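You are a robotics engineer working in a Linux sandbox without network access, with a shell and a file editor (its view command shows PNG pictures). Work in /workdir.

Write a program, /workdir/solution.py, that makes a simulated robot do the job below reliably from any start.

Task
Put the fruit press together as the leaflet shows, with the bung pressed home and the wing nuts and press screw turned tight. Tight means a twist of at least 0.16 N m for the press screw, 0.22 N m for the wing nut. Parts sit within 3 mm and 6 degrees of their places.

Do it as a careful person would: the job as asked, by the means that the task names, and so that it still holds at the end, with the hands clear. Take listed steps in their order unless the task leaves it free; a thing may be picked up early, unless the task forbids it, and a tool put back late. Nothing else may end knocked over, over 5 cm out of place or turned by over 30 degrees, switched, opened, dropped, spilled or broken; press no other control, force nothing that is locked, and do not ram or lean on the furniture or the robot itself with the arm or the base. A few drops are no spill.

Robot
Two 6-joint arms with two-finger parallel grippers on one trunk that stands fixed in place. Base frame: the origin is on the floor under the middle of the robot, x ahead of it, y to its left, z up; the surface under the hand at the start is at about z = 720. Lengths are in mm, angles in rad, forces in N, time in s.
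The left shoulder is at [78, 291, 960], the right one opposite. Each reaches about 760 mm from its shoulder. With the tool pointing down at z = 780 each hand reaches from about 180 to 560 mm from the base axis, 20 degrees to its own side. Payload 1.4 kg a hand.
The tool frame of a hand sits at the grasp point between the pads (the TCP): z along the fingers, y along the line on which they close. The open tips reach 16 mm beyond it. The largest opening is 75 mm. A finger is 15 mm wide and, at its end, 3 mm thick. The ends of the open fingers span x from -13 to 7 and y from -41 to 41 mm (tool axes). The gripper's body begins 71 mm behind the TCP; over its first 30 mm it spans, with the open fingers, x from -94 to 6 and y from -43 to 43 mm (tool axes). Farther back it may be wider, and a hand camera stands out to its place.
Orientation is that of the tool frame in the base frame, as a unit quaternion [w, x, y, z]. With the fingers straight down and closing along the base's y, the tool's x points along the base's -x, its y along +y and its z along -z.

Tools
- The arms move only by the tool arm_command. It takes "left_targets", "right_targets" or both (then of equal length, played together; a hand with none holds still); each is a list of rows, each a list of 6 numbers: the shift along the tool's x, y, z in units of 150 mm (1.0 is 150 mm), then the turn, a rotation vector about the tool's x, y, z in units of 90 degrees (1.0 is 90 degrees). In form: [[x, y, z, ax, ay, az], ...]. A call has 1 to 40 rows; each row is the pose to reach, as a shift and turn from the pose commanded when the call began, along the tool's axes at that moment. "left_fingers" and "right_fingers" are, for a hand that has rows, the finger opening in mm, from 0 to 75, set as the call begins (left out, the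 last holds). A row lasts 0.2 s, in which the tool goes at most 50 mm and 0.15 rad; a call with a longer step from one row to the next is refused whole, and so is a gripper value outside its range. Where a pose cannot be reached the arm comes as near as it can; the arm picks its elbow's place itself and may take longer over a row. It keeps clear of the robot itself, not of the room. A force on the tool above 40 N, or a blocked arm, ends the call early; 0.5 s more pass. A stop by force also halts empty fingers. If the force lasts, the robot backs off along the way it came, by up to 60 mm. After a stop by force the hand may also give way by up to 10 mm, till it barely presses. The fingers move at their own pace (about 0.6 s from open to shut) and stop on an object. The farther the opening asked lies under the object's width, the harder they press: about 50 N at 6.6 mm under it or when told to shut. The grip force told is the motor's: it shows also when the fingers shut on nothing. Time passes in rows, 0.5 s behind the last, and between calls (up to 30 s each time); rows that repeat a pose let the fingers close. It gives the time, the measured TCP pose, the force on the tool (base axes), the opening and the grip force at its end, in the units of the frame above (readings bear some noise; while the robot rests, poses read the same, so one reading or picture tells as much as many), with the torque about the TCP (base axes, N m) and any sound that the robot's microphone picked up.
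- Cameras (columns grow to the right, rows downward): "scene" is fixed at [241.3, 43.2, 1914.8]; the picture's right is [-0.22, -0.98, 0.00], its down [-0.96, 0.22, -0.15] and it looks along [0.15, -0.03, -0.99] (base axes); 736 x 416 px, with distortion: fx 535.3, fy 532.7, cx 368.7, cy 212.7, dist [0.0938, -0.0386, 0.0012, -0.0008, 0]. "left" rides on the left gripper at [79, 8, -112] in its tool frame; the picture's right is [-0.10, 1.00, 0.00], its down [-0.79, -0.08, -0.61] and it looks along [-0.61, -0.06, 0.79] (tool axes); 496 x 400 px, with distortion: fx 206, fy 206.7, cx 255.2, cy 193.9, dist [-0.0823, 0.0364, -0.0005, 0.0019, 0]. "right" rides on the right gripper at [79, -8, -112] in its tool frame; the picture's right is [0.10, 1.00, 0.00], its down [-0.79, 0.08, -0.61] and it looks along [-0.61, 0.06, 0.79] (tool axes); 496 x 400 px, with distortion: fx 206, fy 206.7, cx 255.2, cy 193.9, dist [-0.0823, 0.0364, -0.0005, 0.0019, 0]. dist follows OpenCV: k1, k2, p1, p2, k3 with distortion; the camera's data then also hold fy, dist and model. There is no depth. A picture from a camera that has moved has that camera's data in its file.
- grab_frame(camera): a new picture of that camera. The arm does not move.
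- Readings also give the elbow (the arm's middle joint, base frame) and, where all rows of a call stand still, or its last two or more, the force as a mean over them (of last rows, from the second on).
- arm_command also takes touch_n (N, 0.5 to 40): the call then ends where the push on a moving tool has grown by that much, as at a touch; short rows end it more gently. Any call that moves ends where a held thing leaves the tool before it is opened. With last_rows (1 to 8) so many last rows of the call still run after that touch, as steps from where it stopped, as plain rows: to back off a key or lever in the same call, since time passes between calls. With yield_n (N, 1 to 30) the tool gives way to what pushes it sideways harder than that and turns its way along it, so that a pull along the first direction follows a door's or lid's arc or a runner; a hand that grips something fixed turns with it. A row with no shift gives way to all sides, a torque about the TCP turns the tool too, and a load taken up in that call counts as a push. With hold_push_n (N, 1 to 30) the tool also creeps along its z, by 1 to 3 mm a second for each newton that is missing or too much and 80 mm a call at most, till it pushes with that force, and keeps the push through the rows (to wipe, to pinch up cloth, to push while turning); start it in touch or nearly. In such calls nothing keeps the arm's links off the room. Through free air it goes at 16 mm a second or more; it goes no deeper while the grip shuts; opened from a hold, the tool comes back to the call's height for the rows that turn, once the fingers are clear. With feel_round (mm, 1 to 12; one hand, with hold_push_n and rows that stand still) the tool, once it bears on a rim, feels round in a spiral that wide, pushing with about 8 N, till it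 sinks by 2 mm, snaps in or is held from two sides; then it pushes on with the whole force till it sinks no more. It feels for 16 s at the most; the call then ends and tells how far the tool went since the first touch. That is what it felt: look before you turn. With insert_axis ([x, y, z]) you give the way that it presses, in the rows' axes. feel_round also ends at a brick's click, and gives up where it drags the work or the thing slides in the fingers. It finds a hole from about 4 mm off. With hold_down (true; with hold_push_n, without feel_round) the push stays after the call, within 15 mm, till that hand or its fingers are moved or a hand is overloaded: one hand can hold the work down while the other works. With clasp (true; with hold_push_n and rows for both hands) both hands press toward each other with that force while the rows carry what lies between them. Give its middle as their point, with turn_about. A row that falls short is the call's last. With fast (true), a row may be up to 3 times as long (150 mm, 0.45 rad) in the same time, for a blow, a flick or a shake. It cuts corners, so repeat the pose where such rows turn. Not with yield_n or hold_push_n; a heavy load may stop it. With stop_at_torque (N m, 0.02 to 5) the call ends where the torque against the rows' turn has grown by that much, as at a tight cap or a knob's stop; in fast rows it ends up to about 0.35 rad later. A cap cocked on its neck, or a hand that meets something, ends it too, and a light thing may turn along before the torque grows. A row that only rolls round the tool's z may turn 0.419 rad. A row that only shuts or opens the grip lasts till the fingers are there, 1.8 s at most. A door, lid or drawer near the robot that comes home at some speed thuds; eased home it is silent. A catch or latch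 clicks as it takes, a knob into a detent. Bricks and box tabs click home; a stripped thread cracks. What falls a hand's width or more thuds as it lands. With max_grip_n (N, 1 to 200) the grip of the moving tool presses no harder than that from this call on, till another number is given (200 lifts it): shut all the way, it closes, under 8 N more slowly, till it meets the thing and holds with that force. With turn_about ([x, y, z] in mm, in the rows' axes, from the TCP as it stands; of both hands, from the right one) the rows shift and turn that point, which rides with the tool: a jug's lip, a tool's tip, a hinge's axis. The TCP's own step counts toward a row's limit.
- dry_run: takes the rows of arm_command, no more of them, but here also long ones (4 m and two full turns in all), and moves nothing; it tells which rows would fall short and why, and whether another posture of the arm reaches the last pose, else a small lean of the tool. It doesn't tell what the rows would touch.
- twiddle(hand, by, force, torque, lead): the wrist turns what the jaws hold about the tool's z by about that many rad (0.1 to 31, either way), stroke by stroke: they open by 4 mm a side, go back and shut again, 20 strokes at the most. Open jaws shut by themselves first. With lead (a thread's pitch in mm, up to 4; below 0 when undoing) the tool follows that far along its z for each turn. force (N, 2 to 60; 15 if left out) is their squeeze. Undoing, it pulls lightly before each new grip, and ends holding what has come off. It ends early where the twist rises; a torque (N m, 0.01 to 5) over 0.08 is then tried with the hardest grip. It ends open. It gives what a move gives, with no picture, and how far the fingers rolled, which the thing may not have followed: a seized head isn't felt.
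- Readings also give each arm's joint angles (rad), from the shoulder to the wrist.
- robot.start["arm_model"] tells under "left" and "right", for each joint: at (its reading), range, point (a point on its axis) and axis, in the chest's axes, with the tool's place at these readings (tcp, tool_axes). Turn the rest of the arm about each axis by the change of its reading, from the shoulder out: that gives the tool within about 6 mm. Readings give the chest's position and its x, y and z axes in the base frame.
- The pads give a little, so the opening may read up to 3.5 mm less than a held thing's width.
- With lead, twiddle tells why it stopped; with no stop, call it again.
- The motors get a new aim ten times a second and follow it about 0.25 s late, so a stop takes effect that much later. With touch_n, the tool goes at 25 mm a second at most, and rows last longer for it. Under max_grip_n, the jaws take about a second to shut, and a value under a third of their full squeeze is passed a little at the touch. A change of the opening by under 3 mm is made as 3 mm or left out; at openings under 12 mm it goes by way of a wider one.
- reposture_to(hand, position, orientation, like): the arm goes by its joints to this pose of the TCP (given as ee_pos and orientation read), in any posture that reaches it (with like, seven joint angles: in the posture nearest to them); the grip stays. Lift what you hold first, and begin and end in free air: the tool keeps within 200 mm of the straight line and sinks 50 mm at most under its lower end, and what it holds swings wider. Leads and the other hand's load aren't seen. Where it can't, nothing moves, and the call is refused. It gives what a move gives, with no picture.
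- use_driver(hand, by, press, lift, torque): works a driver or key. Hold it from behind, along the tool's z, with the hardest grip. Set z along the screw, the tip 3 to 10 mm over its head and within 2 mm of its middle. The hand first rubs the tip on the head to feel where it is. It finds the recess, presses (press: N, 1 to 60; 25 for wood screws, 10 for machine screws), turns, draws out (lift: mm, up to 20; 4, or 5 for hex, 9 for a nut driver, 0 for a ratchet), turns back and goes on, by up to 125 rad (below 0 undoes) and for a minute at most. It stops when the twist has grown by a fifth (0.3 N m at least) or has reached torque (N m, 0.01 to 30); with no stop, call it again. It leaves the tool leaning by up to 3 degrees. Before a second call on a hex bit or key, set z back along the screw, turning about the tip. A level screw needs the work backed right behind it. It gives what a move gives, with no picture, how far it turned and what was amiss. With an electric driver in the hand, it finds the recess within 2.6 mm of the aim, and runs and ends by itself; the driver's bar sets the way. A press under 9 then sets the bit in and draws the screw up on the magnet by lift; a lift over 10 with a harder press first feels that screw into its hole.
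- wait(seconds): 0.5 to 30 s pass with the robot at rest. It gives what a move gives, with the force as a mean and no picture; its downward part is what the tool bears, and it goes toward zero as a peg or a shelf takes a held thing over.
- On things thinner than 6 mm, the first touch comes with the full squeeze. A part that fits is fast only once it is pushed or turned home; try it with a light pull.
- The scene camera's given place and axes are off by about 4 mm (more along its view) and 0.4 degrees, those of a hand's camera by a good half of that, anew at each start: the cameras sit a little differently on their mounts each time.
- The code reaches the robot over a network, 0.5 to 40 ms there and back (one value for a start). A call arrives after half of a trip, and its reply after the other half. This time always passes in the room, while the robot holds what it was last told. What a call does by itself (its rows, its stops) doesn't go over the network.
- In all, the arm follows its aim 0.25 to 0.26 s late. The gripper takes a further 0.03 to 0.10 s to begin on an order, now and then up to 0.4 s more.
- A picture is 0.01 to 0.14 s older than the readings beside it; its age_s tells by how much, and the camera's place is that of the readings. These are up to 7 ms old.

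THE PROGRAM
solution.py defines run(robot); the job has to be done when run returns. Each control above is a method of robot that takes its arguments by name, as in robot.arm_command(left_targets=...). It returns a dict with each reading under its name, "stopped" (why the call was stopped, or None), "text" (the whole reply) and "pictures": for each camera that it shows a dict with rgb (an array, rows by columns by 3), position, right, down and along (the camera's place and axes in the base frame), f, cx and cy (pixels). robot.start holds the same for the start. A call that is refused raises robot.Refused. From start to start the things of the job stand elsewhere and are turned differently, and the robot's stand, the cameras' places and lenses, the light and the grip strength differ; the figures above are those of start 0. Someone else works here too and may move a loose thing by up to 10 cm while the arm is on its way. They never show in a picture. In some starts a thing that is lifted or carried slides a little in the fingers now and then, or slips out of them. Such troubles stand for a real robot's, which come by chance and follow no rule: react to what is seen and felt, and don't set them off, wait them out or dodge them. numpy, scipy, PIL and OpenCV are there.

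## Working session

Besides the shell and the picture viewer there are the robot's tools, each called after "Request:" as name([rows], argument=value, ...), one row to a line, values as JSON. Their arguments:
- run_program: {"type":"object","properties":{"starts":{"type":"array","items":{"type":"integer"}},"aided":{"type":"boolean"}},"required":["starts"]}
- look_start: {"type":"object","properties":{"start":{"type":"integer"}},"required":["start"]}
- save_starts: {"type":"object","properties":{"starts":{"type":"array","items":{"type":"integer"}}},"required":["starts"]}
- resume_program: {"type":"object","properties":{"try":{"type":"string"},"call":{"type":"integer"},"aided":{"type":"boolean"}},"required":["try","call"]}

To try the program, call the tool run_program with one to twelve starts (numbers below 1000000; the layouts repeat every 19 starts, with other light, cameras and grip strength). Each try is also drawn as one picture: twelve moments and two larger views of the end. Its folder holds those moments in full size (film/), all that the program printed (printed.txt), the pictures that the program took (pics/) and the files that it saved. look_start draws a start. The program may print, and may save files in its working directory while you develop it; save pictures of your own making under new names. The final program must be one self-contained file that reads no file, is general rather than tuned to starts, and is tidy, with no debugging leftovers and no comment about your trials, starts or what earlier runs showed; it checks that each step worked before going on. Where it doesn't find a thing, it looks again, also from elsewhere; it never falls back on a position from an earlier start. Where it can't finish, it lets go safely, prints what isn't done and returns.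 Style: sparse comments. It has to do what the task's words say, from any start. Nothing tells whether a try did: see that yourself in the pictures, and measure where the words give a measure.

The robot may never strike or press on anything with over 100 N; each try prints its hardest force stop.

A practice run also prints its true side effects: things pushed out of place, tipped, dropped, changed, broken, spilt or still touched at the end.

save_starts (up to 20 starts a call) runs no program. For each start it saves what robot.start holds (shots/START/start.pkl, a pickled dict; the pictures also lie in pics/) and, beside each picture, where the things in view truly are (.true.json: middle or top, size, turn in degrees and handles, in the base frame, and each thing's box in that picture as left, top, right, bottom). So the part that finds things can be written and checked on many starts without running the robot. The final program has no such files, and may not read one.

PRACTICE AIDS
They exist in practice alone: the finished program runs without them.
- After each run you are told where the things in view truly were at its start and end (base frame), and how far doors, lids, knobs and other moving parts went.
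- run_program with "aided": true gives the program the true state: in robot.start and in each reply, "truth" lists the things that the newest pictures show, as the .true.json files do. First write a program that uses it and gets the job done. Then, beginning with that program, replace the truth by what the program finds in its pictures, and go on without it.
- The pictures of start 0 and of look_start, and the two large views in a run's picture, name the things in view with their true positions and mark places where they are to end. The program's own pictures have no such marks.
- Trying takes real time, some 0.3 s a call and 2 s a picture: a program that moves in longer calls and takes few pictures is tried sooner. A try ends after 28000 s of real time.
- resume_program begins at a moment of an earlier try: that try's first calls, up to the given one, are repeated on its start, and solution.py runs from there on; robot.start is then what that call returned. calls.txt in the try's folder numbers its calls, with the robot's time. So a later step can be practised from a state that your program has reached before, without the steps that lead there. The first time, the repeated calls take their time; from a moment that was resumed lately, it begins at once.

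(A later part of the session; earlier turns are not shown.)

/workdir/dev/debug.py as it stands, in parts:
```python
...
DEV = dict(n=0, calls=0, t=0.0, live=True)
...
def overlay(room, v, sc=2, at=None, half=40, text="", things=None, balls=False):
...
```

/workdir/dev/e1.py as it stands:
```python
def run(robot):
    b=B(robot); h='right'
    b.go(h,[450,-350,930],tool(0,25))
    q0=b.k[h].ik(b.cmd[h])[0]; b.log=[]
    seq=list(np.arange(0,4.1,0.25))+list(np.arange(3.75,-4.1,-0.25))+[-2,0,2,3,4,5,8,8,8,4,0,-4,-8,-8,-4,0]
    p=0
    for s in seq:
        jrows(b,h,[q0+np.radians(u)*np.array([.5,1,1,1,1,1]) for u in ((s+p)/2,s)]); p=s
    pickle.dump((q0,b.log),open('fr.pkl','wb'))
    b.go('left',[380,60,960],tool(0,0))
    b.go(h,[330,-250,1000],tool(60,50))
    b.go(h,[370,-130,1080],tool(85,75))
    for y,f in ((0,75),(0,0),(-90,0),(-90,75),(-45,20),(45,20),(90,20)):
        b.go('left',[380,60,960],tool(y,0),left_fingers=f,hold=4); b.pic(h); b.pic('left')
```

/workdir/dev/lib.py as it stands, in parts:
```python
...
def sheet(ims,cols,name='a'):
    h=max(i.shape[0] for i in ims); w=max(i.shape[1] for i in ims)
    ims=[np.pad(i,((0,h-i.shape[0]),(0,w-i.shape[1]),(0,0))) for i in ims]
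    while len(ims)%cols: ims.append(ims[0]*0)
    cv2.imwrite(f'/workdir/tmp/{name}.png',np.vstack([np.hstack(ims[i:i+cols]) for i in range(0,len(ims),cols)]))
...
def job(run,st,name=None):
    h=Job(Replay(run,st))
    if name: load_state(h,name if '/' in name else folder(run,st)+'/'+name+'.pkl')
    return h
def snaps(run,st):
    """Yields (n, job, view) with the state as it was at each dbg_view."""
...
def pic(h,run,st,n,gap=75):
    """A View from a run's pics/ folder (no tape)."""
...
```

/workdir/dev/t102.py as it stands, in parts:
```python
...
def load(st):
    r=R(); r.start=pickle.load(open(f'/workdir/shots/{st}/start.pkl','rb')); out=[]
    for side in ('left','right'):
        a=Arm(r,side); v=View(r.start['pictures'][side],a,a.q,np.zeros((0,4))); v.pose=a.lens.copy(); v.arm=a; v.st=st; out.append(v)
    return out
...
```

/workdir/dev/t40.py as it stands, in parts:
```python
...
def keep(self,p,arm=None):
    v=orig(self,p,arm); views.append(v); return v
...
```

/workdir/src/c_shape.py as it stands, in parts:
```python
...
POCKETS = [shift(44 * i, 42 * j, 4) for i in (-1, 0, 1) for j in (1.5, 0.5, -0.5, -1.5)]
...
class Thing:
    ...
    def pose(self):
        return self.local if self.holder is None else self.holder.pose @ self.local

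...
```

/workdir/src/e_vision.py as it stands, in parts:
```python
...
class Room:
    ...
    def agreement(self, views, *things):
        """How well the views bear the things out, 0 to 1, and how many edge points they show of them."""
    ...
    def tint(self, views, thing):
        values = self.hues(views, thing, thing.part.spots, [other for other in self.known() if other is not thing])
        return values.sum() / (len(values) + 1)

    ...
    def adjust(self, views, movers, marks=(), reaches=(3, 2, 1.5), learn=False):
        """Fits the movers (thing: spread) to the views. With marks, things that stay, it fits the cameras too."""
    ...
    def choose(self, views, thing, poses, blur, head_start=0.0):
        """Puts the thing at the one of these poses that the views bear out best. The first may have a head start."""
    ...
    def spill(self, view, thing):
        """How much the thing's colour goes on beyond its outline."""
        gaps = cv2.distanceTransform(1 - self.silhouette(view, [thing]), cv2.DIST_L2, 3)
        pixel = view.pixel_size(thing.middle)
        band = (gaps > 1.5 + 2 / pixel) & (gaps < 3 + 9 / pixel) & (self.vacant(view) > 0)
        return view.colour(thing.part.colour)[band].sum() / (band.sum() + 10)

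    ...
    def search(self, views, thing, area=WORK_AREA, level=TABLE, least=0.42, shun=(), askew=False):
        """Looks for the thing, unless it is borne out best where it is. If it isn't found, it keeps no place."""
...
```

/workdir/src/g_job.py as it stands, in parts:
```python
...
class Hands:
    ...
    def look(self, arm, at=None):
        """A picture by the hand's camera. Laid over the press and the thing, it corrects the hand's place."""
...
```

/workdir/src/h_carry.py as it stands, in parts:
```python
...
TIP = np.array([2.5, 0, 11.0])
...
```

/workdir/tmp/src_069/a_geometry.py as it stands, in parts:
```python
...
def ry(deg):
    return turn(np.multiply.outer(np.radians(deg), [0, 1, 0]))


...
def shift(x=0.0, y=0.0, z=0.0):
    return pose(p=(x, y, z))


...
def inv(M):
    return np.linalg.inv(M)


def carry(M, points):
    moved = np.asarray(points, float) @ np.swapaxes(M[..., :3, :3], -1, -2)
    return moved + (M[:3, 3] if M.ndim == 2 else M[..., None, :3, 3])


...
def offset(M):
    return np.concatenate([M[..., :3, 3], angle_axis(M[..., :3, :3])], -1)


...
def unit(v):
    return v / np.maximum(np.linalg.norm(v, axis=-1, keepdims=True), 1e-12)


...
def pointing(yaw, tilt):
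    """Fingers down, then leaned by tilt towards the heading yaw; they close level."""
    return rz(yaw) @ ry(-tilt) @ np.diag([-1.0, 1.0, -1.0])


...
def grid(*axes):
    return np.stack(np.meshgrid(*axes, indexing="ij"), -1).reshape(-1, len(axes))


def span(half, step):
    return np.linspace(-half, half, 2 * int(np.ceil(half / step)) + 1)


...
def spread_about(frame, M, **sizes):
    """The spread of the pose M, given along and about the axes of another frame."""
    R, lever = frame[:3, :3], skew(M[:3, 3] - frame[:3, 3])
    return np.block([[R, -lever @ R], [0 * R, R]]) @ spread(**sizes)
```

```bash
cd /workdir && sed -n 50,135p src/c_shape.py; grep -n "^class Thing" -A80 src/c_shape.py; cat src/a_geometry.py; cat dev/debug.py
```

```text
    def drum(self, r, z0, z1, x=0.0, y=0.0, wall=1e3):
        self.box(2 * r, 2 * r, z0, z1, x, y, r, wall)

    def rod(self, r, z0, z1, n, ends, x=0.0, y=0.0):
        self.cone(z0, z1, r, r, n, x, y)
        self.drum(r, z0, z1, x, y)
        for z, k in zip((z0, z1), ends):
            if k:
                self.circle(z, r, k, x, y)

    def slab(self, w, h, z0, z1, around, upright, x=0.0, y=0.0):
        self.prism(rect(w, h, x, y), z0, z1, around, upright)
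        self.box(w, h, z0, z1, x, y)

    def hold(self, centre, yaws, width, cost=0.0):
        """The pads may close on centre, along each of these headings."""
        self.holds += [(self.frame @ pose(rz(yaw - 90), centre), width, cost) for yaw in yaws]

    def rest(self, R, period, face):
        """A way to lie on the table; face is the height at which it shows most."""
        corners = np.vstack(self.solids) @ R.T
        low, high = corners.min(0), corners.max(0)
        self.rests.append((pose(R, -np.r_[(low + high)[:2] / 2, low[2]]), period, face))

    def finish(self):
        self.points, self.tangents = np.vstack(self.points), np.vstack(self.tangents)
        self.planes = [np.unique(ConvexHull(v).equations.round(4), axis=0) for v in self.solids]
        self.centres = np.array([(v.min(0) + v.max(0)) / 2 for v in self.solids])
        self.radii = np.array([np.linalg.norm(v - c, axis=1).max() for v, c in zip(self.solids, self.centres)])
        corners = np.vstack(self.solids)
        self.corners = corners[ConvexHull(corners).vertices]
        self.middle, self.halves = (corners.min(0) + corners.max(0)) / 2, np.ptp(corners, axis=0) / 2
        self.size = np.linalg.norm(corners - self.middle, axis=1).max()
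        self.small, self.slim = bool(self.size < 30), np.sort(self.halves)[1] < 12
        self.broad = not self.slim and not self.pitch
        rng, areas = np.random.default_rng(0), np.array([ConvexHull(v).area for v in self.solids])
        picks = rng.choice(len(areas), 60, p=areas / areas.sum())
        self.spots = np.array([rng.dirichlet(np.full(len(self.solids[k]), 0.15)) @ self.solids[k] for k in picks])
        return self

    def edges(self, eye):
        """Edge points and directions, with the outlines of round parts as seen from eye."""
        points, tangents = [self.points], [self.tangents]
        for a, b, r0, r1, n in self.cones:
            z = unit(b - a)
            height = (eye - a) @ z
            out = eye - a - height * z
            c = np.clip((r0 + (r1 - r0) * height / np.linalg.norm(b - a)) / np.linalg.norm(out), -1, 1)
            for side in (-1, 1):
                radial = c * unit(out) + side * np.sqrt(1 - c * c) * np.cross(z, unit(out))
                p, q = a + r0 * radial, b + r1 * radial
                points.append(p + np.outer(spaced(n), q - p))
                tangents.append(np.tile(unit(q - p), (n, 1)))
        return np.vstack(points), np.vstack(tangents)

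    def hides(self, eye, points):
        sight = points - eye
        near = pierced(sight, self.centres - eye, self.radii)
        hidden = np.zeros(len(points), bool)
        for k in np.flatnonzero(near.any(0)):
            rays, planes = np.flatnonzero(near[:, k] & ~hidden), self.planes[k]
            rate = sight[rays] @ planes[:, :3].T
            t = -(planes[:, :3] @ eye + planes[:, 3] + 0.3) / np.where(np.abs(rate) < 1e-9, 1e-9, rate)
            enter = np.where(rate <= -1e-9, t, 0).max(1, initial=0)
            hidden[rays] = enter < np.where(rate > -1e-9, t, 1).min(1, initial=1)
        return hidden


def pierced(sight, centres, radii):
    """Which lines of sight from the origin pass through which balls."""
    along = np.clip(unit(sight) @ centres.T, 0, np.linalg.norm(sight, axis=1)[:, None])
    return (centres ** 2).sum(1) + along * (along - 2 * unit(sight) @ centres.T) < radii ** 2


FLOOR, SHOULDER, BEAM_TOP, STUD_TOP = 26.0, 154.0, 169.5, 188.0
POST, PIN, DRAIN = 100.0, 73.0, -76.4
SLOTS = [pose(rz(15 + 30 * k)) @ shift(56) for k in range(12)]
POCKETS = [shift(44 * i, 42 * j, 4) for i in (-1, 0, 1) for j in (1.5, 0.5, -0.5, -1.5)]
AROUND = np.arange(0, 180, 15)


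def make_base():
    base = Part("base", "steel", 360, 30)
    base.rod(92.4, 19, FLOOR, 0, (48, 0))
    base.circle(37.5, 92.4, 48)
313:class Thing:
314-    """A part in the room. It may ride on another thing or in a hand."""
315-
316-    def __init__(self, part, local=None, holder=None):
317-        self.part, self.local, self.holder = part, local, holder
318-        self.last_seen = self.last_place = None
319-        self.sought = False
320-
321-    @property
322-    def found(self):
323-        return self.local is not None and (not isinstance(self.holder, Thing) or self.holder.found)
324-
325-    @property
326-    def pose(self):
327-        return self.local if self.holder is None else self.holder.pose @ self.local
328-
329-    @property
330-    def resting(self):
331-        """Its pose, or the one from which it was taken."""
332-        return Thing(self.part, *self.last_place).pose if isinstance(self.holder, Arm) else self.pose
333-
334-    @property
335-    def middle(self):
336-        return carry(self.pose, self.part.middle)
337-
338-    @property
339-    def corners(self):
340-        return carry(self.pose, self.part.corners)
341-
342-    def put(self, where, holder=None):
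343-        self.holder = holder
344-        self.local = where if holder is None else inv(holder.pose) @ where
345-
346-    def hand_to(self, holder, local):
347-        if not isinstance(self.holder, Arm):
348-            self.last_place = self.local, self.holder
349-        self.local, self.holder = local, holder
350-
351-    def lose(self):
352-        self.last_seen, self.sought = self.middle, False
353-        self.hand_to(None, None)
354-
355-    def rides(self, other):
356-        return self is other or isinstance(self.holder, Thing) and self.holder.rides(other)
"""Assembles the fruit press: bung, strainer, cage, staves, ram, beam, wing nuts, press screw."""
import contextlib
import copy
import functools
import itertools

import cv2
import numpy as np
from scipy.spatial import ConvexHull
from scipy.spatial.transform import Rotation

TABLE = 720.0
UP = np.array([0.0, 0.0, 1.0])


class Failed(Exception):
    """A step did not work."""


# ---------------------------------------------------------------- geometry

def turn(w):
    return Rotation.from_rotvec(w).as_matrix()


def angle_axis(R):
    return Rotation.from_matrix(R).as_rotvec()


def rx(deg):
    return turn(np.multiply.outer(np.radians(deg), [1, 0, 0]))


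def ry(deg):
    return turn(np.multiply.outer(np.radians(deg), [0, 1, 0]))


def rz(deg):
    return turn(np.multiply.outer(np.radians(deg), [0, 0, 1]))


def pose(R=np.eye(3), p=(0, 0, 0)):
    M = np.zeros(np.broadcast_shapes(np.shape(R)[:-2], np.shape(p)[:-1]) + (4, 4))
    M[..., :3, :3], M[..., :3, 3], M[..., 3, 3] = R, p, 1
    return M


def shift(x=0.0, y=0.0, z=0.0):
    return pose(p=(x, y, z))


def on_table(x, y, yaw=0.0, z=0.0):
    return pose(rz(yaw), (x, y, TABLE + z))


def inv(M):
    return np.linalg.inv(M)


def carry(M, points):
    moved = np.asarray(points, float) @ np.swapaxes(M[..., :3, :3], -1, -2)
    return moved + (M[:3, 3] if M.ndim == 2 else M[..., None, :3, 3])


def nudge(d):
    return pose(turn(d[..., 3:]), d[..., :3])


def offset(M):
    return np.concatenate([M[..., :3, 3], angle_axis(M[..., :3, :3])], -1)


def between(A, B, t):
    """The pose at the fraction t of the way from A to B."""
    return A @ nudge(np.multiply.outer(t, offset(inv(A) @ B)))


def unit(v):
    return v / np.maximum(np.linalg.norm(v, axis=-1, keepdims=True), 1e-12)


def heading(v):
    return np.degrees(np.arctan2(v[1], v[0]))


def wrap(deg, period=360.0):
    return (deg + period / 2) % period - period / 2


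def slant(M):
    return np.degrees(np.arccos(np.clip(M[2, 2], -1, 1)))


def pointing(yaw, tilt):
    """Fingers down, then leaned by tilt towards the heading yaw; they close level."""
    return rz(yaw) @ ry(-tilt) @ np.diag([-1.0, 1.0, -1.0])


def ngon(r, n, start=0.0):
    a = start + np.arange(n) * 2 * np.pi / n
    return r * np.c_[np.cos(a), np.sin(a)]


def rect(w, h, x=0.0, y=0.0):
    return np.array([[-w, -h], [w, -h], [w, h], [-w, h]]) / 2 + [x, y]


def at_height(xy, z):
    return np.c_[xy, np.full(len(xy), float(z))]


def skew(v):
    return np.cross(np.eye(3), np.asarray(v)[..., None, :])


def spaced(n):
    return (np.arange(n) + 0.5) / max(n, 1) * 0.8 + 0.1


def grid(*axes):
    return np.stack(np.meshgrid(*axes, indexing="ij"), -1).reshape(-1, len(axes))


def span(half, step):
    return np.linspace(-half, half, 2 * int(np.ceil(half / step)) + 1)


def displaced(M, d):
    """M shifted by d[:3] and turned about its origin by d[3:], in base axes."""
    return pose(turn(d[..., 3:]) @ M[:3, :3], M[:3, 3] + d[..., :3])


def displacement(A, B):
    spin = angle_axis(B[..., :3, :3] @ np.swapaxes(A[..., :3, :3], -1, -2))
    return np.concatenate([B[..., :3, 3] - A[..., :3, 3], spin], -1)


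def spread(x=0.0, y=0.0, z=0.0, ax=0.0, ay=0.0, az=0.0):
    """How far a pose may be off, in mm and degrees, as the columns of a matrix."""
    sizes = np.r_[x, y, z, np.radians([ax, ay, az])]
    return np.diag(sizes)[:, sizes > 0]


def spread_about(frame, M, **sizes):
    """The spread of the pose M, given along and about the axes of another frame."""
    R, lever = frame[:3, :3], skew(M[:3, 3] - frame[:3, 3])
    return np.block([[R, -lever @ R], [0 * R, R]]) @ spread(**sizes)


import pickle, time, os, sys
np.set_printoptions(precision=2, suppress=True, linewidth=200)
DEV = dict(n=0, calls=0, t=0.0, live=True)
def fmt(a):
    if isinstance(a, (float, np.floating)): return "%.2f" % a
    if isinstance(a, np.ndarray) and a.shape == (4, 4): return "[%.1f %.1f %.1f yaw %.1f slant %.1f]" % (*a[:3, 3], heading(a[:3, 0]), slant(a))
    if isinstance(a, np.ndarray): return str(a).replace("\n", "")
    if isinstance(a, Thing): return a.part.name + (fmt(a.pose) if a.found else "[?]")
    if isinstance(a, Arm): return a.side
    if isinstance(a, Hands): return " ".join(fmt(t) for t in a.room.things if t.part.name != "stave") + "".join("\n  %s %s" % (m.side, fmt(m.errors * np.repeat([1, 57.3, 1, 57.3], [3, 8, 3, 3]))) for m in a.arms)
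    return str(a)
def dbg_quiet(on): DEV['quiet'] = on
def dbg(*a):
    if DEV.get('quiet'): return
    print("%d/%d %.0f" % (DEV["calls"], DEV["n"], DEV["t"]), *map(fmt, a), flush=True, file=DEV.get("log") or sys.stdout)
def overlay(room, v, sc=2, at=None, half=40, text="", things=None, balls=False):
    im = cv2.resize(v.rgb[:, :, ::-1].clip(0, 255).astype(np.uint8), None, fx=sc, fy=sc, interpolation=cv2.INTER_CUBIC)
    P = room.outline(v, room.known() if things is None else things)[0]
    for p in (v.project(P) + .5) * sc - .5: cv2.circle(im, tuple(np.round(p * 8).astype(int)), 6 if sc < 3 else 8, (0, 255, 0), -1, cv2.LINE_AA, 3)
    if balls:
        for b in v.balls:
            if b[2] > 20: cv2.circle(im, tuple(((v.project(carry(v.pose, b[:3])) + .5) * sc).astype(int)), int(b[3] / b[2] * v.focal[0] * sc), (255, 200, 0), 1)
    if at is not None: im = cv2.getRectSubPix(im, (2 * half * sc, 2 * half * sc), tuple((v.project(np.array(at, float)) + .5) * sc))
    if v.mount.side != "scene": im = im[::-1, ::-1]
    im = np.ascontiguousarray(im); cv2.putText(im, str(text), (3, 18), 0, .6, (0, 255, 255), 1); return im
def dbg_view(room, v, text=""):
    cv2.imwrite(DEV.get("dir", ".") + "/o%03d.jpg" % getattr(v, "n", DEV["n"]), overlay(room, v, 3, text="%d %s" % (getattr(v, "n", DEV["n"]), text)), [1, 88])
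class Tap:
    """Records every call and reply, for replay."""
    def __init__(s, robot):
        s.robot, s.start, s.Refused = robot, robot.start, robot.Refused
        DEV["log"] = open("log.txt", "w")
        s.f = open("tape.pkl", "wb"); pickle.dump(robot.start, s.f)
    def __getattr__(s, name):
        def call(**k):
            r = getattr(s.robot, name)(**k)
            DEV["calls"] += 1; DEV["n"] += name == "grab_frame"; DEV["t"] = r.get("time", DEV["t"])
            if "truth" in r: DEV["truth"] = r["truth"]
            keep = dict(r) if name == "grab_frame" else {a: b for a, b in r.items() if a != "pictures"}
            pickle.dump((name, k, keep), s.f); s.f.flush()
            if r.get("stopped") or any("reach" in a for a in r): dbg("STOPPED", r.get("stopped"), [b for a, b in r.items() if "reach" in a])
            snd = [(a, b) for a, b in r.items() if "sound" in a or "heard" in a]
            if snd: dbg("SOUND", snd)
            return r
        return call
def tilt_of(M): return "(hd %.0f tilt %.0f)" % (heading(np.cross(M[:3, 1], UP)), np.degrees(np.arctan2(M[2, 0], -M[2, 2]) * -1))
def save_state(h, name):
    th = h.room.things; ref = lambda x: None if x is None else x.side if isinstance(x, Arm) else th.index(x)
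    pickle.dump(dict(things=[(t.local, ref(t.holder)) for t in th], scene=(h.scene.errors, h.scene.doubt), tone=h.scene.tone, dev={k: DEV[k] for k in ("n", "calls", "t")},
        arms=[{k: (ref(v) if k == "cargo" else v) for k, v in vars(a).items() if k not in ("robot", "chain", "other")} for a in h.arms],
        extra={k: v for k, v in vars(h).items() if k in ("spots",)}), open(name, "wb"))
def load_state(h, name):
    S = pickle.load(open(name, "rb")); th = h.room.things
    ref = lambda x: None if x is None else getattr(h, x) if isinstance(x, str) else th[x]
    for t, (l, o) in zip(th, S["things"]): t.local, t.holder = l, ref(o)
    h.room.area = WORK_AREA[:2] + around(h.base.middle, 510)[2:]
    h.scene.errors, h.scene.doubt = S["scene"]; h.scene.tone = S.get("tone", np.float32([4.8,4.6,4.4])); DEV.update(S["dev"]); vars(h).update(S["extra"])
    for a, d in zip(h.arms, S["arms"]): vars(a).update(d); a.cargo = ref(a.cargo); a.tone = np.float32([4.8,4.6,4.4]) if a.tone is None else a.tone
def dbg_weigh(a, path, travelled, free):
    if a.cargo and free and travelled[1:4].all():
        u = a.strain(path, carry(a.cargo.local, a.cargo.part.middle), UP)[-1]; s = (path[-1] - a.q + a.sag) * travelled
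        dbg("  weigh", a.cargo.part.name, a.cargo.part.weight + u @ s / (u @ u), "short", np.degrees(path[-1] - a.q), "sag", np.degrees(a.sag))
def resume(robot, origin, state=None):
    """origin: folder of the try that began at the start; state: pickle path."""
    t = Tap(robot)
    if "arm_model" not in t.start or "pictures" not in t.start or len(t.start["pictures"]) < 3:
        t.start = pickle.load(open('/workdir/shots/%s/start.pkl' % origin.split('start')[1], 'rb'))
        t.f.seek(0); t.f.truncate(); pickle.dump(t.start, t.f)
    h = Job(t); load_state(h, '/workdir/runs/' + state); return h
def dbg_save(h, name):
    if name == 'survey': DEV['k'] = 0; return save_state(h, 'survey.pkl')
    dbg('SAVE', DEV['k'], name); save_state(h, 's%d.pkl' % DEV['k']); DEV['k'] += 1
def carry_on(h, k0, skip=()):
    """Runs the steps after s<k0>.pkl."""
    DEV['k'] = k0 + 1
    try:
        for k, (name, *step) in enumerate(h.steps()):
            if k > k0:
                if name not in skip: h.attempt(*step)
                dbg_save(h, name)
        print('done')
    except Failed as e: print(e)
    h.clear_off()
```

```bash
cd /workdir && ls runs/072_start80/pics | grep png | tail -60 | tr '\n' ' '; sed -n 440,540p runs/072_start80/calls.txt | awk '{printf "%s:%s:%s ", $1,$2,$4}'; ls exp; cat build.sh; cat exp/e1.py; cat exp/e15.py
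```

```text
866_left.png 869_right.png 872_left.png 874_left.png 877_left.png 880_right.png 883_left.png 886_right.png 887_right.png 888_left.png 889_scene.png 891_right.png 893_right.png 895_right.png 897_right.png 899_right.png 902_left.png 904_left.png 906_left.png 909_right.png 911_right.png 913_right.png 914_right.png 915_left.png 916_scene.png 918_right.png 920_right.png 922_right.png 924_right.png 926_right.png 929_left.png 932_right.png 935_left.png 937_left.png 940_right.png 943_left.png 945_left.png 948_right.png 952_left.png 954_left.png 957_right.png 958_right.png 959_left.png 960_scene.png 962_right.png 964_right.png 966_right.png 968_right.png 970_right.png 972_right.png 975_left.png 978_right.png 981_left.png 983_left.png 986_right.png 989_left.png 992_right.png 994_right.png 996_right.png 998_right.png 440:705.1:arm_command 441:707.1:arm_command 442:707.1:grab_frame 443:710.0:arm_command 444:710.0:grab_frame 445:711.4:arm_command 446:712.5:arm_command 447:713.6:arm_command 448:713.6:grab_frame 449:715.3:arm_command 450:716.5:arm_command 451:717.6:arm_command 452:718.7:arm_command 453:720.6:arm_command 454:724.8:arm_command 455:727.5:arm_command 456:729.3:arm_command 457:729.3:grab_frame 458:732.2:arm_command 459:732.2:grab_frame 460:733.6:arm_command 461:734.7:arm_command 462:735.8:arm_command 463:737.7:arm_command 464:739.3:arm_command 465:740.2:arm_command 466:741.1:arm_command 467:742.8:arm_command 468:742.8:grab_frame 469:744.3:arm_command 470:744.5:grab_frame 471:748.4:arm_command 472:748.5:grab_frame 473:748.8:grab_frame 474:749.4:grab_frame 475:752.4:arm_command 476:752.4:grab_frame 477:755.7:arm_command 478:755.7:grab_frame 479:759.1:arm_command 480:759.1:grab_frame 481:762.6:arm_command 482:762.6:grab_frame 483:765.6:arm_command 484:765.6:grab_frame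 485:768.6:arm_command 486:768.6:grab_frame 487:770.9:arm_command 488:770.9:grab_frame 489:774.8:arm_command 490:779.3:arm_command 491:779.3:grab_frame 492:784.2:arm_command 493:788.5:arm_command 494:788.5:grab_frame 495:793.0:arm_command 496:796.0:arm_command 497:796.0:grab_frame 498:799.4:arm_command 499:802.7:arm_command 500:802.7:grab_frame 501:806.3:arm_command 502:810.1:arm_command 503:810.1:grab_frame 504:812.9:arm_command 505:812.9:grab_frame 506:817.0:arm_command 507:821.3:arm_command 508:821.3:grab_frame 509:827.8:arm_command 510:827.8:grab_frame 511:832.1:arm_command 512:835.5:arm_command 513:835.5:grab_frame 514:838.4:arm_command 515:838.5:grab_frame 516:840.9:arm_command 517:843.8:arm_command 518:843.8:grab_frame 519:847.2:arm_command 520:852.8:arm_command 521:852.8:grab_frame 522:859.3:arm_command 523:864.8:arm_command 524:864.9:grab_frame 525:872.4:arm_command 526:872.4:grab_frame 527:874.7:arm_command 528:874.7:grab_frame 529:876.0:arm_command 530:878.1:arm_command 531:879.0:arm_command 532:881.9:arm_command 533:883.6:arm_command 534:883.6:grab_frame 535:886.5:arm_command 536:886.6:grab_frame 537:887.9:arm_command 538:889.0:arm_command 539:890.1:arm_command 540:891.2:arm_command bung.py
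data1.py
e1.py
e10.py
e11.py
e12.py
e13.py
e14.py
e15.py
e2.py
e3.py
e4.py
e5.py
e6.py
e7.py
e8.py
e9.py
fric.py
fric2.py
simple.py
stiff.py
survey.py
#!/bin/bash
# ./build.sh final | ./build.sh EXPERIMENT
cd /workdir
if [ "$1" = final ]; then cat src/*.py | grep -v '^ *dbg' > solution.py; else cat src/*.py dev/debug.py exp/$1.py > solution.py; fi
python3 -m py_compile solution.py && wc -l solution.py

run0 = run
def run(robot): run0(Tap(robot))


_run = run
def run(robot):
    _attempt = Job.attempt
    class Enough(BaseException): pass
    _find = Job.find
    def find(self, earlier=()):
        if any(s.local is None for s in self.staves):
            DEV['lost'] = DEV.get('lost', 0) + 1
            if DEV['lost'] == 1: save_state(self, 'lost.pkl')
            if DEV['lost'] > 1: raise Enough
        return _find(self, earlier)
    Job.find = find
    Job.fit_ram = lambda self: (_ for _ in ()).throw(Enough())
    try: _run(Tap(robot))
    except Enough: print('enough')
```

```bash
cd /workdir/dev && time python3 t110.py 2>&1 | cut -c1-250; grep -n "Part(" ../src/c_shape.py; ls ../runs/072_start80/pics | grep png | sort -n | awk -F_ '$1>500 && $1<620' | tr '\n' ' '
```

```text
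tool in stave at hover [ -1.8   0.8 126. ]
487 -9:0.56 -6:0.57 -3:0.50 0:0.55 2:0.52 4:0.52 7:0.57 11:0.54 14:0.60 16:0.45 19:0.49 23:0.36 26:0.48 28:0.43 31:0.43 36:0.51 37:0.52 40:0.48 43:0.46
   best 0.5957256122050021 44 top moved [-4.8  0.2 -4.8]
398/82 650     guess [-0.26  0.14 -0.55  0.28  0.08 -0.06] 0.55 49
398/82 650     guess [-0.26  0.14 -0.55  0.28  0.08 -0.06] 0.55 49
398/82 650   in hand [-0.26  0.14 -0.55  0.28  0.08 -0.06] 0.55 0.55 49
490 -9:0.62 -7:0.61 -4:0.62 -1:0.67 1:0.56 5:0.51 8:0.53 10:0.44 14:0.75 17:0.65 19:0.63 23:0.58 25:0.55 29:0.64 32:0.74 34:0.76 37:0.49 40:0.62 44:0.58
   best 0.7638312268223081 43 top moved [ 2.9 -0.1 12.8]
398/82 650     guess [ 2.64  0.4   5.41  0.88  0.06 -0.23] 0.48 48
398/82 650     guess [ 2.73  0.33  5.78  0.81  0.01 -0.27] 0.45 48
398/82 650   in hand [ 2.91  0.26  5.96  0.6  -0.03 -0.17] 0.48 0.45 48
494 -10:0.55 -6:0.52 -4:0.45 -1:0.44 1:0.43 5:0.50 8:0.43 10:0.51 13:0.69 17:0.60 19:0.55 23:0.58 25:0.50 29:0.40 32:0.57 35:0.57 37:0.50 41:0.57 43:0.54
   best 0.6859843264802192 48 top moved [6.8 0.4 3.3]
398/82 650     guess [ 2.98  0.59  5.59  0.98  0.08 -0.27] 0.40 47
398/82 650     guess [ 2.75  0.27  5.91  0.64  0.02 -0.34] 0.41 48
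398/82 650   in hand [ 0.33  0.21  0.18  0.09  0.03 -0.04] 0.40 0.41 48
503 -9:0.73 -7:0.69 -4:0.53 -1:0.50 2:0.50 5:0.46 8:0.42 11:0.51 14:0.58 17:0.55 20:0.63 23:0.67 26:0.60 28:0.63 31:0.69 34:0.75 38:0.74 41:0.73 44:0.50
   best 0.7531230324210104 43 top moved [ 3.4  0.  11.9]
398/82 650     guess [ 2.64  0.52  5.38  1.16  0.06 -0.37] 0.52 47
398/82 650     guess [ 2.37  0.3   5.76  0.83  0.02 -0.31] 0.51 48
398/82 650     guess [ 3.19  0.07  7.85  0.65 22.17 -0.41] 0.66 53
398/82 650   in hand [-1.67 -0.55  3.79 -0.26 22.08  0.04] 0.66 0.66 53
505 -10:0.61 -7:0.55 -4:0.43 -1:0.47 2:0.51 5:0.46 8:0.46 11:0.46 14:0.47 17:0.48 20:0.51 23:0.64 25:0.63 29:0.57 31:0.72 34:0.70 37:0.74 40:0.50 44:0.42
   best 0.7415974685282893 35 top moved [-5.1  0.  11.7]
398/82 650     guess [ 3.24  0.19  8.03  0.87 22.02 -0.34] 0.65 53
398/82 650     guess [ 1.84  0.17  6.05  0.88 -0.01 -0.34] 0.44 51
398/82 650     guess [ 1.67  0.07  6.15  0.7  23.37 -0.45] 0.59 53
398/82 650   in hand [ 0.07  0.15  0.17  0.23 -0.15  0.03] 0.65 0.59 53
133:    base = Part("base", "steel", 360, 30)
157:    fingers = Part("fingers", "black", 180, 0)
168:    leaflet = Part("leaflet", "cream", 360, 0)
178:    rack = Part("rack", "brown", 180, 29)
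184:    block = Part("block", "brown", 90, (5, 25, 48))
191:    stave = Part("stave", "wood", 180, (8, 36, 64, 92))
207:    beam = Part("cross beam", "red", 180, 14, 2.6)
219:    cage = Part("basket cage", "red", 180, 45, 2.6)
246:    strainer = Part("strainer disc", "steel", 0, 4, 0.8)
255:    ram = Part("press ram", "wood", 0, 15, 1.0)
263:    bung = Part("bung", "cream", 0, 12)
278:    nut = Part("wing nut", "brass", 180, 12)
298:    screw = Part("press screw", "black", 180, 96, 1.0)
503_right.png 505_right.png 514_right.png 516_right.png 519_right.png 520_left.png 521_scene.png 523_right.png 525_right.png 527_right.png 529_right.png 531_right.png 533_right.png 535_right.png 538_left.png 541_right.png 545_left.png 548_right.png 551_left.png 553_left.png 556_right.png 558_right.png 562_left.png 564_left.png 567_right.png 570_left.png 573_right.png 575_right.png 577_right.png 584_right.png 586_right.png 596_right.png 599_right.png 601_right.png 611_right.png 613_right.png 
real	0m3.698s
user	0m3.545s
sys	0m0.095s
```

```bash
cd /workdir && cat dev/snaps.py; ls tmp/v*.pkl | head -40; df -h /workdir | tail -1; python3 - <<'E'
import glob,re,numpy as np
F=[]
for f in sorted(glob.glob('runs/0[67][089]_start*/log.txt')):
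    if f.startswith('runs/060'): continue
    cur=None
    for l in open(f):
        m=re.search(r' plan (\S+)',l)
        if m: cur=m.group(1)
        if 'SLOT' in l: cur='stave'
        m=re.search(r'in hand \[(.*?)\] (\S+) (\S+) (\d+)',l)
        if m and cur=='stave': F.append((float(m.group(2)),int(m.group(4)),f[5:16],l.split()[0],m.group(1)))
a=np.array([f[0] for f in F]); print(len(a),np.percentile(a,[1,5,10,25,50,75]))
for f in sorted(F)[:25]: print(f)
E
```

```text
# snaps.py RUN START : pickles (view, state) for every dbg_view of a run -> tmp/vRUN_START.pkl
from lib import *
run,st=sys.argv[1:3]; until=int(sys.argv[3]) if len(sys.argv)>3 else 1e9
out=[]
def hook(G,room,v):
    th=room.things; ref=lambda x: None if x is None else x.side if isinstance(x,G['Arm']) else th.index(x)
    out.append(dict(n=DEV['n'],side=v.mount.side,view={k:a for k,a in vars(v).items() if k not in('mount','maps','root','rgb')},rgb=v.rgb.astype(np.float16),
        things=[(t.local,ref(t.holder)) for t in th],arms=[{k:(ref(a_) if k=='cargo' else a_) for k,a_ in vars(a).items() if k not in('robot','chain','other')} for a in room.arms]))
    out[-1]=pickle.loads(pickle.dumps(out[-1]))
replay(run,st,until,hook); pickle.dump(out,open(f'/workdir/tmp/v{run}_{st}.pkl','wb'))
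tmp/v17.pkl
tmp/v22_0.pkl
tmp/v22_1.pkl
tmp/v22_3.pkl
tmp/v22_4.pkl
tmp/v22_5.pkl
tmp/v22_6.pkl
tmp/v45_12.pkl
tmp/v55_20.pkl
tmp/v55_21.pkl
tmp/v55_22.pkl
tmp/v55_24.pkl
tmp/v55_25.pkl
tmp/v55_27.pkl
tmp/v56_19.pkl
tmp/v56_23.pkl
tmp/v56_26.pkl
tmp/v56_28.pkl
tmp/v56_29.pkl
tmp/v56_30.pkl
tmp/v58_31.pkl
tmp/v58_32.pkl
tmp/v58_33.pkl
tmp/v58_34.pkl
tmp/v58_35.pkl
tmp/v58_38.pkl
tmp/v6.pkl
tmp/v66_50.pkl
/dev/vda        252G   20G   63G  24% /
574 [0.5073 0.5665 0.61   0.67   0.74   0.8   ]
(0.45, 40, '069_start62', '327/70', ' 0.08  0.2   0.38 -0.12 -0.3  -0.09')
(0.47, 40, '070_start71', '458/102', '-0.26 -0.06 -0.45 -0.32  0.28  0.04')
(0.48, 43, '068_start56', '518/113', '-0.04 -0.1   0.08 -0.44  0.04  0.37')
(0.49, 35, '069_start66', '410/92', '-10.88  -0.04  -5.44  -0.19  26.39   0.04')
(0.49, 42, '070_start70', '184/40', '0.32 0.22 0.04 0.21 0.05 0.11')
(0.5, 42, '068_start59', '249/54', '-0.34  0.34 -0.28 -0.22  0.24 -0.28')
(0.51, 42, '070_start71', '313/69', ' 0.06  0.31 -0.49  0.14  0.5  -0.06')
(0.52, 38, '068_start61', '199/45', ' 0.04 -0.18  0.55 -0.37 -0.34  0.19')
(0.52, 45, '070_start71', '311/68', ' 0.29  0.48 -0.13  0.13  0.34 -0.16')
(0.53, 33, '069_start62', '322/69', '-0.02 -0.13 -0.17  0.37  0.05 -0.34')
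(0.53, 41, '068_start56', '520/114', ' 0.16 -0.05  0.25 -0.27  0.05  0.05')
(0.53, 42, '070_start69', '242/51', ' 0.06 -0.17  0.52 -0.21 -0.05  0.27')
(0.54, 40, '070_start71', '208/47', ' 0.29  0.29 -0.49 -0.01  0.53  0.06')
(0.54, 42, '069_start62', '320/68', ' 0.29 -0.35  0.31 -0.36 -0.18  0.34')
(0.54, 44, '070_start71', '155/36', ' 0.11 -0.12  0.17 -0.1  -0.08  0.07')
(0.54, 45, '070_start71', '157/37', ' 0.43  0.23  0.12  0.09  0.47 -0.03')
(0.55, 34, '068_start61', '201/46', '-0.15 -0.4  -0.32 -0.35  0.39  0.25')
(0.55, 34, '070_start71', '501/112', ' 0.08 -0.07  0.11 -0.17 -0.06 -0.26')
(0.55, 42, '069_start67', '445/96', ' 0.06  0.39  0.06  0.44  0.12 -0.34')
(0.55, 45, '069_start67', '206/47', ' 0.34  0.26  0.17  0.43  0.01 -0.11')
(0.56, 37, '069_start62', '442/95', ' 0.    0.06  0.22 -0.24  0.18 -0.3 ')
(0.56, 39, '069_start67', '523/112', ' 0.06 -0.03  0.32 -0.43 -0.03 -0.36')
(0.56, 40, '070_start69', '266/56', '-0.62  0.14 -0.02 -0.44 -0.14 -0.36')
(0.56, 41, '069_start62', '274/59', '-0.01 -0.2  -0.04 -0.33  0.12 -0.13')
(0.56, 41, '069_start67', '503/108', ' 0.19 -0.05  0.27  0.   -0.08 -0.07')
```

```bash
cd /workdir/dev && cat > t111.py <<'E'
from lib import *
def trial(room,a,v):
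    s=a.cargo; keep=s.local; down=unit(-a.pose[2,:3]*[1,0,1])
    room.adjust([v],{s:spread_about(a.pose,s.pose,x=1.2,y=1,z=1.2,ax=1,ay=.8,az=1)})
    f0,c0=room.agreement([v],s); t0=room.tint([v],s); p0=room.spill(v,s)
    drop,swing=grid(np.arange(-3,9),span(30,1.5)).T
    keepers=np.abs(swing)>5
    places=pose(ry(swing),TIP+np.outer(drop,down))@pose(p=-TIP)@a.held_as
    s.local=keep
    room.choose([v],s,a.pose@places[keepers],1.0)
    room.adjust([v],{s:spread_about(a.pose,s.pose,x=1.2,y=1,z=1.2,ax=1,ay=2,az=1)})
    f,c=room.agreement([v],s); t=room.tint([v],s); p=room.spill(v,s)
    d=offset(s.local@inv(a.held_as)); s.local=keep
    return f0,c0,t0,p0,f,c,t,p,np.degrees(d[4]),np.degrees(offset(keep@inv(a.held_as))[4])
if sys.argv[1]=='80':
    h=job(74,80,'s11'); a=h.right; room=h.room; DEV['log']=io.StringIO()
    for s,k in zip(h.staves[5:8],(2,3,7)): s.local=POCKETS[k]
    s=h.staves[7]
    v=pic(h,72,80,479,34); h.snap=lambda arm=None: v; h.look(a,h.rack)
    g=pose(p=(0,0,88))@pose(pointing(0,20))@shift(0,0,-11.5)
    s.local,s.holder=inv(g),a; a.cargo=s; a.held_as=s.local
    for n in (487,490,494,503,505):
        v=pic(h,72,80,n,20); h.snap=lambda arm=None: v; h.look(a,h.rack); s.local=a.held_as
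        down=unit(-a.pose[2,:3]*[1,0,1]); room.choose([v],s,a.pose@pose(p=np.outer(np.arange(14),down))@s.local,1.0,2.5)
        print(n,np.array(trial(room,a,v)))
else:
    out=[]; DEV['log']=io.StringIO()
    for name in sys.argv[2:]:
        run,st=map(int,name.split('_'))
        for n,h,v in snaps(run,st):
            a=v.mount
            if isinstance(a,Arm) and a.cargo is not None and a.cargo.part.name=='stave' and a.cargo.holder is a:
                out.append((run,st,n,*trial(h.room,a,v)))
    np.save('/workdir/tmp/swing%s.npy'%sys.argv[1],np.array(out))
E
python3 t111.py 80; (timeout 550 python3 t111.py A 58_31 58_32 58_33 58_34 58_35 58_38 66_50 &  timeout 550 python3 t111.py B 56_23 56_26 56_28 56_29 56_30 55_20 55_21 55_22; wait)
python3 - <<'E'
import numpy as np
np.set_printoptions(precision=2,suppress=True,linewidth=200)
A=np.vstack([np.load('/workdir/tmp/swing%s.npy'%k) for k in 'AB']); r=A[:,7]/A[:,3]
print(len(A),np.percentile(r,[50,75,90,95,99])); print(np.c_[A,r][np.argsort(-r)[:20]])
E
```

```text
487 [  0.55  49.     0.68   0.     0.67  43.     0.67   0.   -19.43  -0.  ]
490 [ 0.45 48.    0.73  0.    0.66 52.    0.74  0.   16.99 -0.  ]
494 [ 0.41 48.    0.71  0.    0.67 50.    0.72  0.   16.26 -0.  ]
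503 [ 0.51 48.    0.79  0.    0.67 50.    0.82  0.   25.44  0.  ]
505 [ 0.44 51.    0.77  0.    0.64 47.    0.77  0.   27.12  0.  ]Traceback (most recent call last):
  File "/workdir/dev/t111.py", line 33, in <module>
    out.append((run,st,n,*trial(h.room,a,v)))
                          ~~~~~^^^^^^^^^^^^
  File "/workdir/dev/t111.py", line 8, in trial
    places=pose(ry(swing),TIP+np.outer(drop,down))@pose(p=-TIP)@a.held_as
           ~~~~~~~~~~~~~~~~~~~~~~~~~~~~~~~~~~~~~~~~~~~~~~~~~~~~^~~~~~~~~~
ValueError: matmul: Input operand 1 does not have enough dimensions (has 0, gufunc core with signature (n?,k),(k,m?)->(n?,m?) requires 1)
Traceback (most recent call last):
  File "/workdir/dev/t111.py", line 33, in <module>
    out.append((run,st,n,*trial(h.room,a,v)))
                          ~~~~~^^^^^^^^^^^^
  File "/workdir/dev/t111.py", line 8, in trial
    places=pose(ry(swing),TIP+np.outer(drop,down))@pose(p=-TIP)@a.held_as
           ~~~~~~~~~~~~~~~~~~~~~~~~~~~~~~~~~~~~~~~~~~~~~~~~~~~~^~~~~~~~~~
ValueError: matmul: Input operand 1 does not have enough dimensions (has 0, gufunc core with signature (n?,k),(k,m?)->(n?,m?) requires 1)
Traceback (most recent call last):
  File "<stdin>", line 3, in <module>
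FileNotFoundError: [Errno 2] No such file or directory: '/workdir/tmp/swingA.npy'
```

```bash
cd /workdir/dev && rm -f ../tmp/v22_* ../tmp/v55_* ../tmp/v56_* ; time (timeout 570 python3 snaps.py 69 66 & timeout 570 python3 snaps.py 70 71; wait); ls -la ../tmp/v69* ../tmp/v70*
```

```text
The press is put together.
The press is put together.
-rw-r--r-- 1 agent agent 261954595 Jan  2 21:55 ../tmp/v69_66.pkl
-rw-r--r-- 1 agent agent 244977056 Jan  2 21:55 ../tmp/v70_71.pkl
real	2m15.740s
user	4m6.596s
sys	0m2.993s
```

```bash
cd /workdir/dev && (for s in 62 63 64 65; do python3 snaps.py 69 $s; done >/dev/null 2>&1 & for s in 68 69 70 72; do python3 snaps.py 70 $s; done >/dev/null 2>&1; wait); ls ../tmp/v69* ../tmp/v70*
```

```text
../tmp/v69_62.pkl
../tmp/v69_63.pkl
../tmp/v69_64.pkl
../tmp/v69_65.pkl
../tmp/v69_66.pkl
../tmp/v70_68.pkl
../tmp/v70_69.pkl
../tmp/v70_70.pkl
../tmp/v70_71.pkl
../tmp/v70_72.pkl
```

```bash
cd /workdir/dev && (timeout 550 python3 t111.py A 69_62 69_63 69_64 69_65 69_66 &  timeout 550 python3 t111.py B 70_68 70_69 70_70 70_71 70_72; wait)
python3 - <<'E'
import numpy as np
np.set_printoptions(precision=2,suppress=True,linewidth=200)
A=np.vstack([np.load('/workdir/tmp/swing%s.npy'%k) for k in 'AB']); r=A[:,7]/A[:,3]
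print(len(A),np.percentile(r,[50,75,90,95,99])); print(np.c_[A,r][np.argsort(-r)[:20]])
print(A[np.abs(A[:,-1])>3])
E
```

```text
323 [0.89 1.   1.09 1.15 1.29]
[[ 69.    66.    92.     0.49  35.     0.56   0.     0.85  33.     0.72   0.    18.55  26.39   1.73]
 [ 69.    62.    63.     0.55  41.     0.76   0.     0.84  41.     0.76   0.    10.46  -0.19   1.54]
 [ 69.    66.    70.     0.59  41.     0.62   0.     0.76  33.     0.69   0.    -6.93   0.36   1.3 ]
 [ 70.    71.   102.     0.48  39.     0.7    0.     0.61  39.     0.66   0.    12.84  -0.12   1.29]
 [ 70.    70.    76.     0.62  40.     0.65   0.     0.79  40.     0.65   0.     4.18   0.     1.27]
 [ 69.    63.    71.     0.6   40.     0.64   0.     0.77  40.     0.55   0.     7.54   0.43   1.27]
 [ 69.    66.    69.     0.61  41.     0.56   0.     0.77  34.     0.59   0.    -8.89   0.58   1.27]
 [ 69.    62.    70.     0.49  39.     0.79   0.     0.62  38.     0.8    0.    -6.08  -0.43   1.26]
 [ 70.    70.    70.     0.61  42.     0.85   0.01   0.75  40.     0.7    0.01  15.07   0.07   1.23]
 [ 69.    63.    52.     0.64  40.     0.4    0.     0.78  40.     0.37   0.     3.93   0.14   1.23]
 [ 69.    62.    68.     0.51  42.     0.68   0.     0.62  42.     0.6    0.     5.78  -0.18   1.2 ]
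 [ 70.    71.    47.     0.54  45.     0.58   0.     0.64  40.     0.53   0.     7.38   0.47   1.18]
 [ 69.    62.   104.     0.58  43.     0.83   0.     0.68  42.     0.82   0.    -4.81  -0.36   1.17]
 [ 70.    68.    42.     0.61  45.     0.76   0.01   0.71  42.     0.66   0.01   5.58   0.07   1.17]
 [ 70.    71.    85.     0.59  37.     0.22   0.     0.68  36.     0.22   0.     4.95  -0.03   1.16]
 [ 70.    72.    70.     0.64  34.     0.85   0.     0.74  35.     0.87   0.    -7.91   0.01   1.16]
 [ 69.    64.    63.     0.72  40.     0.83   0.01   0.83  40.     0.78   0.01   4.96   0.36   1.15]
 [ 70.    69.    98.     0.67  41.     0.55   0.     0.77  37.     0.47   0.     8.42   0.91   1.14]
 [ 69.    66.    90.     0.61  35.     0.59   0.     0.69  33.     0.54   0.     8.63   0.19   1.13]
 [ 70.    68.    53.     0.61  43.     0.71   0.     0.69  42.     0.61   0.     7.29  -0.37   1.13]]
[[69.   66.   92.    0.49 35.    0.56  0.    0.85 33.    0.72  0.   18.55 26.39]
 [69.   66.   93.    0.87 35.    0.04  0.    0.85 36.    0.04  0.   15.72 14.53]
 [69.   66.   94.    0.86 35.    0.44  0.    0.67 33.    0.43  0.   22.12 14.96]]
```

```bash
cd /workdir/dev && cat > t112.py <<'E'
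from lib import *
DEV['log']=io.StringIO(); ims=[]
for run,st,ns in ((69,62,(62,63)),(69,66,(70,92)),(70,71,(102,)),(70,70,(76,))):
    for n,h,v in snaps(run,st):
        a=v.mount; room=h.room
        if n in ns and a.cargo is not None:
            s=a.cargo; keep=s.local; down=unit(-a.pose[2,:3]*[1,0,1]); at=carry(s.pose,[0,0,45])
            ims.append(overlay(room,v,4,at=at,half=55,text='%d/%d plain %.2f'%(st,n,room.agreement([v],s)[0]),things=[s]))
            drop,swing=grid(np.arange(-3,9),span(30,1.5)).T
            places=pose(ry(swing),TIP+np.outer(drop,down))@pose(p=-TIP)@a.held_as
            room.choose([v],s,a.pose@places[np.abs(swing)>5],1.0)
            room.adjust([v],{s:spread_about(a.pose,s.pose,x=1.2,y=1,z=1.2,ax=1,ay=2,az=1)})
            d=offset(s.local@inv(a.held_as)); top=carry(s.local,[0,0,88])-carry(a.held_as,[0,0,88])
            ims.append(overlay(room,v,4,at=at,half=55,text='sw %.0f %.2f top %s'%(np.degrees(d[4]),room.agreement([v],s)[0],top.round()),things=[s]))
sheet(ims,4)
E
python3 t112.py; grep -A25 "/62 " ../runs/069_start62/log.txt | grep -v weigh | cut -c1-150 | head -40
```

```text
291/62 523   camera [-1.13 -1.05 -1.71] [-0.27 -0.19  0.18] 295.92 298.89 rack[541.2 -246.7 720.5 yaw 0.8 slant 0.0]
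291/62 523   spot stave[540.5 -183.7 724.5 yaw 1.4 slant 0.3] 0.57 38 0.80
292/62 525   at grasp [-0.28 -0.19 -0.61]
293/62 526   gap 9.00 10 [-0.55  0.01 -1.7 ]
296/63 532   camera [-0.35 -0.08 -2.95] [-0.15  0.08 -0.27] 106.10 194.72 basket cage[494.2 10.0 745.3 yaw 90.1 slant 0.0]
296/63 532     guess [ 0.05  0.15  0.15 -0.32 -0.19 -0.13] 0.58 41
296/63 532     guess [ 0.05  0.15  0.15 -0.32 -0.19 -0.13] 0.58 41
296/63 532   in hand [ 0.05  0.15  0.15 -0.32 -0.19 -0.13] 0.58 0.58 41
298/64 534   camera [-0.47 -0.07 -3.31] [-0.28  0.19 -0.17] 209.71 210.52 basket cage[494.2 10.0 745.3 yaw 90.1 slant 0.0]
298/64 534     guess [ 0.05 -0.1   0.65 -0.29 -0.54 -0.33] 0.68 41
298/64 534     guess [-0.03 -0.12  0.7  -0.23 -0.48 -0.26] 0.68 43
298/64 534   in hand [-0.   -0.25  0.5   0.03 -0.35 -0.2 ] 0.68 0.68 43
298/64 534   off [ 0.01 -0.93  1.59]
300/64 536   settled [-0.25 -0.26  0.28]
301/64 538   lower 61.72 [  0.96  -2.08 -67.82] [ 0.7 -1.   7. ]
302/64 542   wiggle [  0.92   1.2  -58.09] [ 2.1  1.8 -0.7]
303/64 544   lower 38.09 [ -0.34   0.46 -39.12] [0.  0.  0.8]
304/64 545   lower 19.12 [ -0.32  -0.13 -19.37] [ 0.  -0.5  0.6]
305/64 547   lower -0.63 [-0.32  0.03 -0.47] [ 0.1 -0.6  0.9]
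309/65 551   camera [-0.67  0.18 -3.38] [-0.28  0.12  0.03] 231.16 232.91 basket cage[494.2 10.0 745.3 yaw 90.1 slant 0.0]
309/65 551 PLACED stave[548.4 -4.5 745.2 yaw -15.0 slant 0.3] [ 0.08 -0.06 -0.13 -0.17 -0.2  -0.12] 0.67 42
309/65 551 PLACED stave[548.6 -4.5 753.7 yaw -14.9 slant 0.2] [ 0.26  0.    8.35 -0.07 -0.14 -0.07] 0.39 42
309/65 551   hits 154.91 138.10
310/65 553 SAVE 9 staves
310/65 553 SLOT 165.14
310/65 553 plan stave 3.11 carries 1 right tilts (hd 91 tilt 20) (hd 75 tilt 20) width 10 to [440.1 24.3 753.3 yaw -14.9 slant 0.0]
312/66 558   camera [-0.39 -0.98 -1.4 ] [-0.08  0.01  0.03] 261.98 320.78 rack[539.9 -246.0 720.5 yaw 0.2 slant 0.0]
312/66 558   spot stave[496.0 -267.2 724.5 yaw -0.6 slant 0.1] 0.57 43 0.66
```

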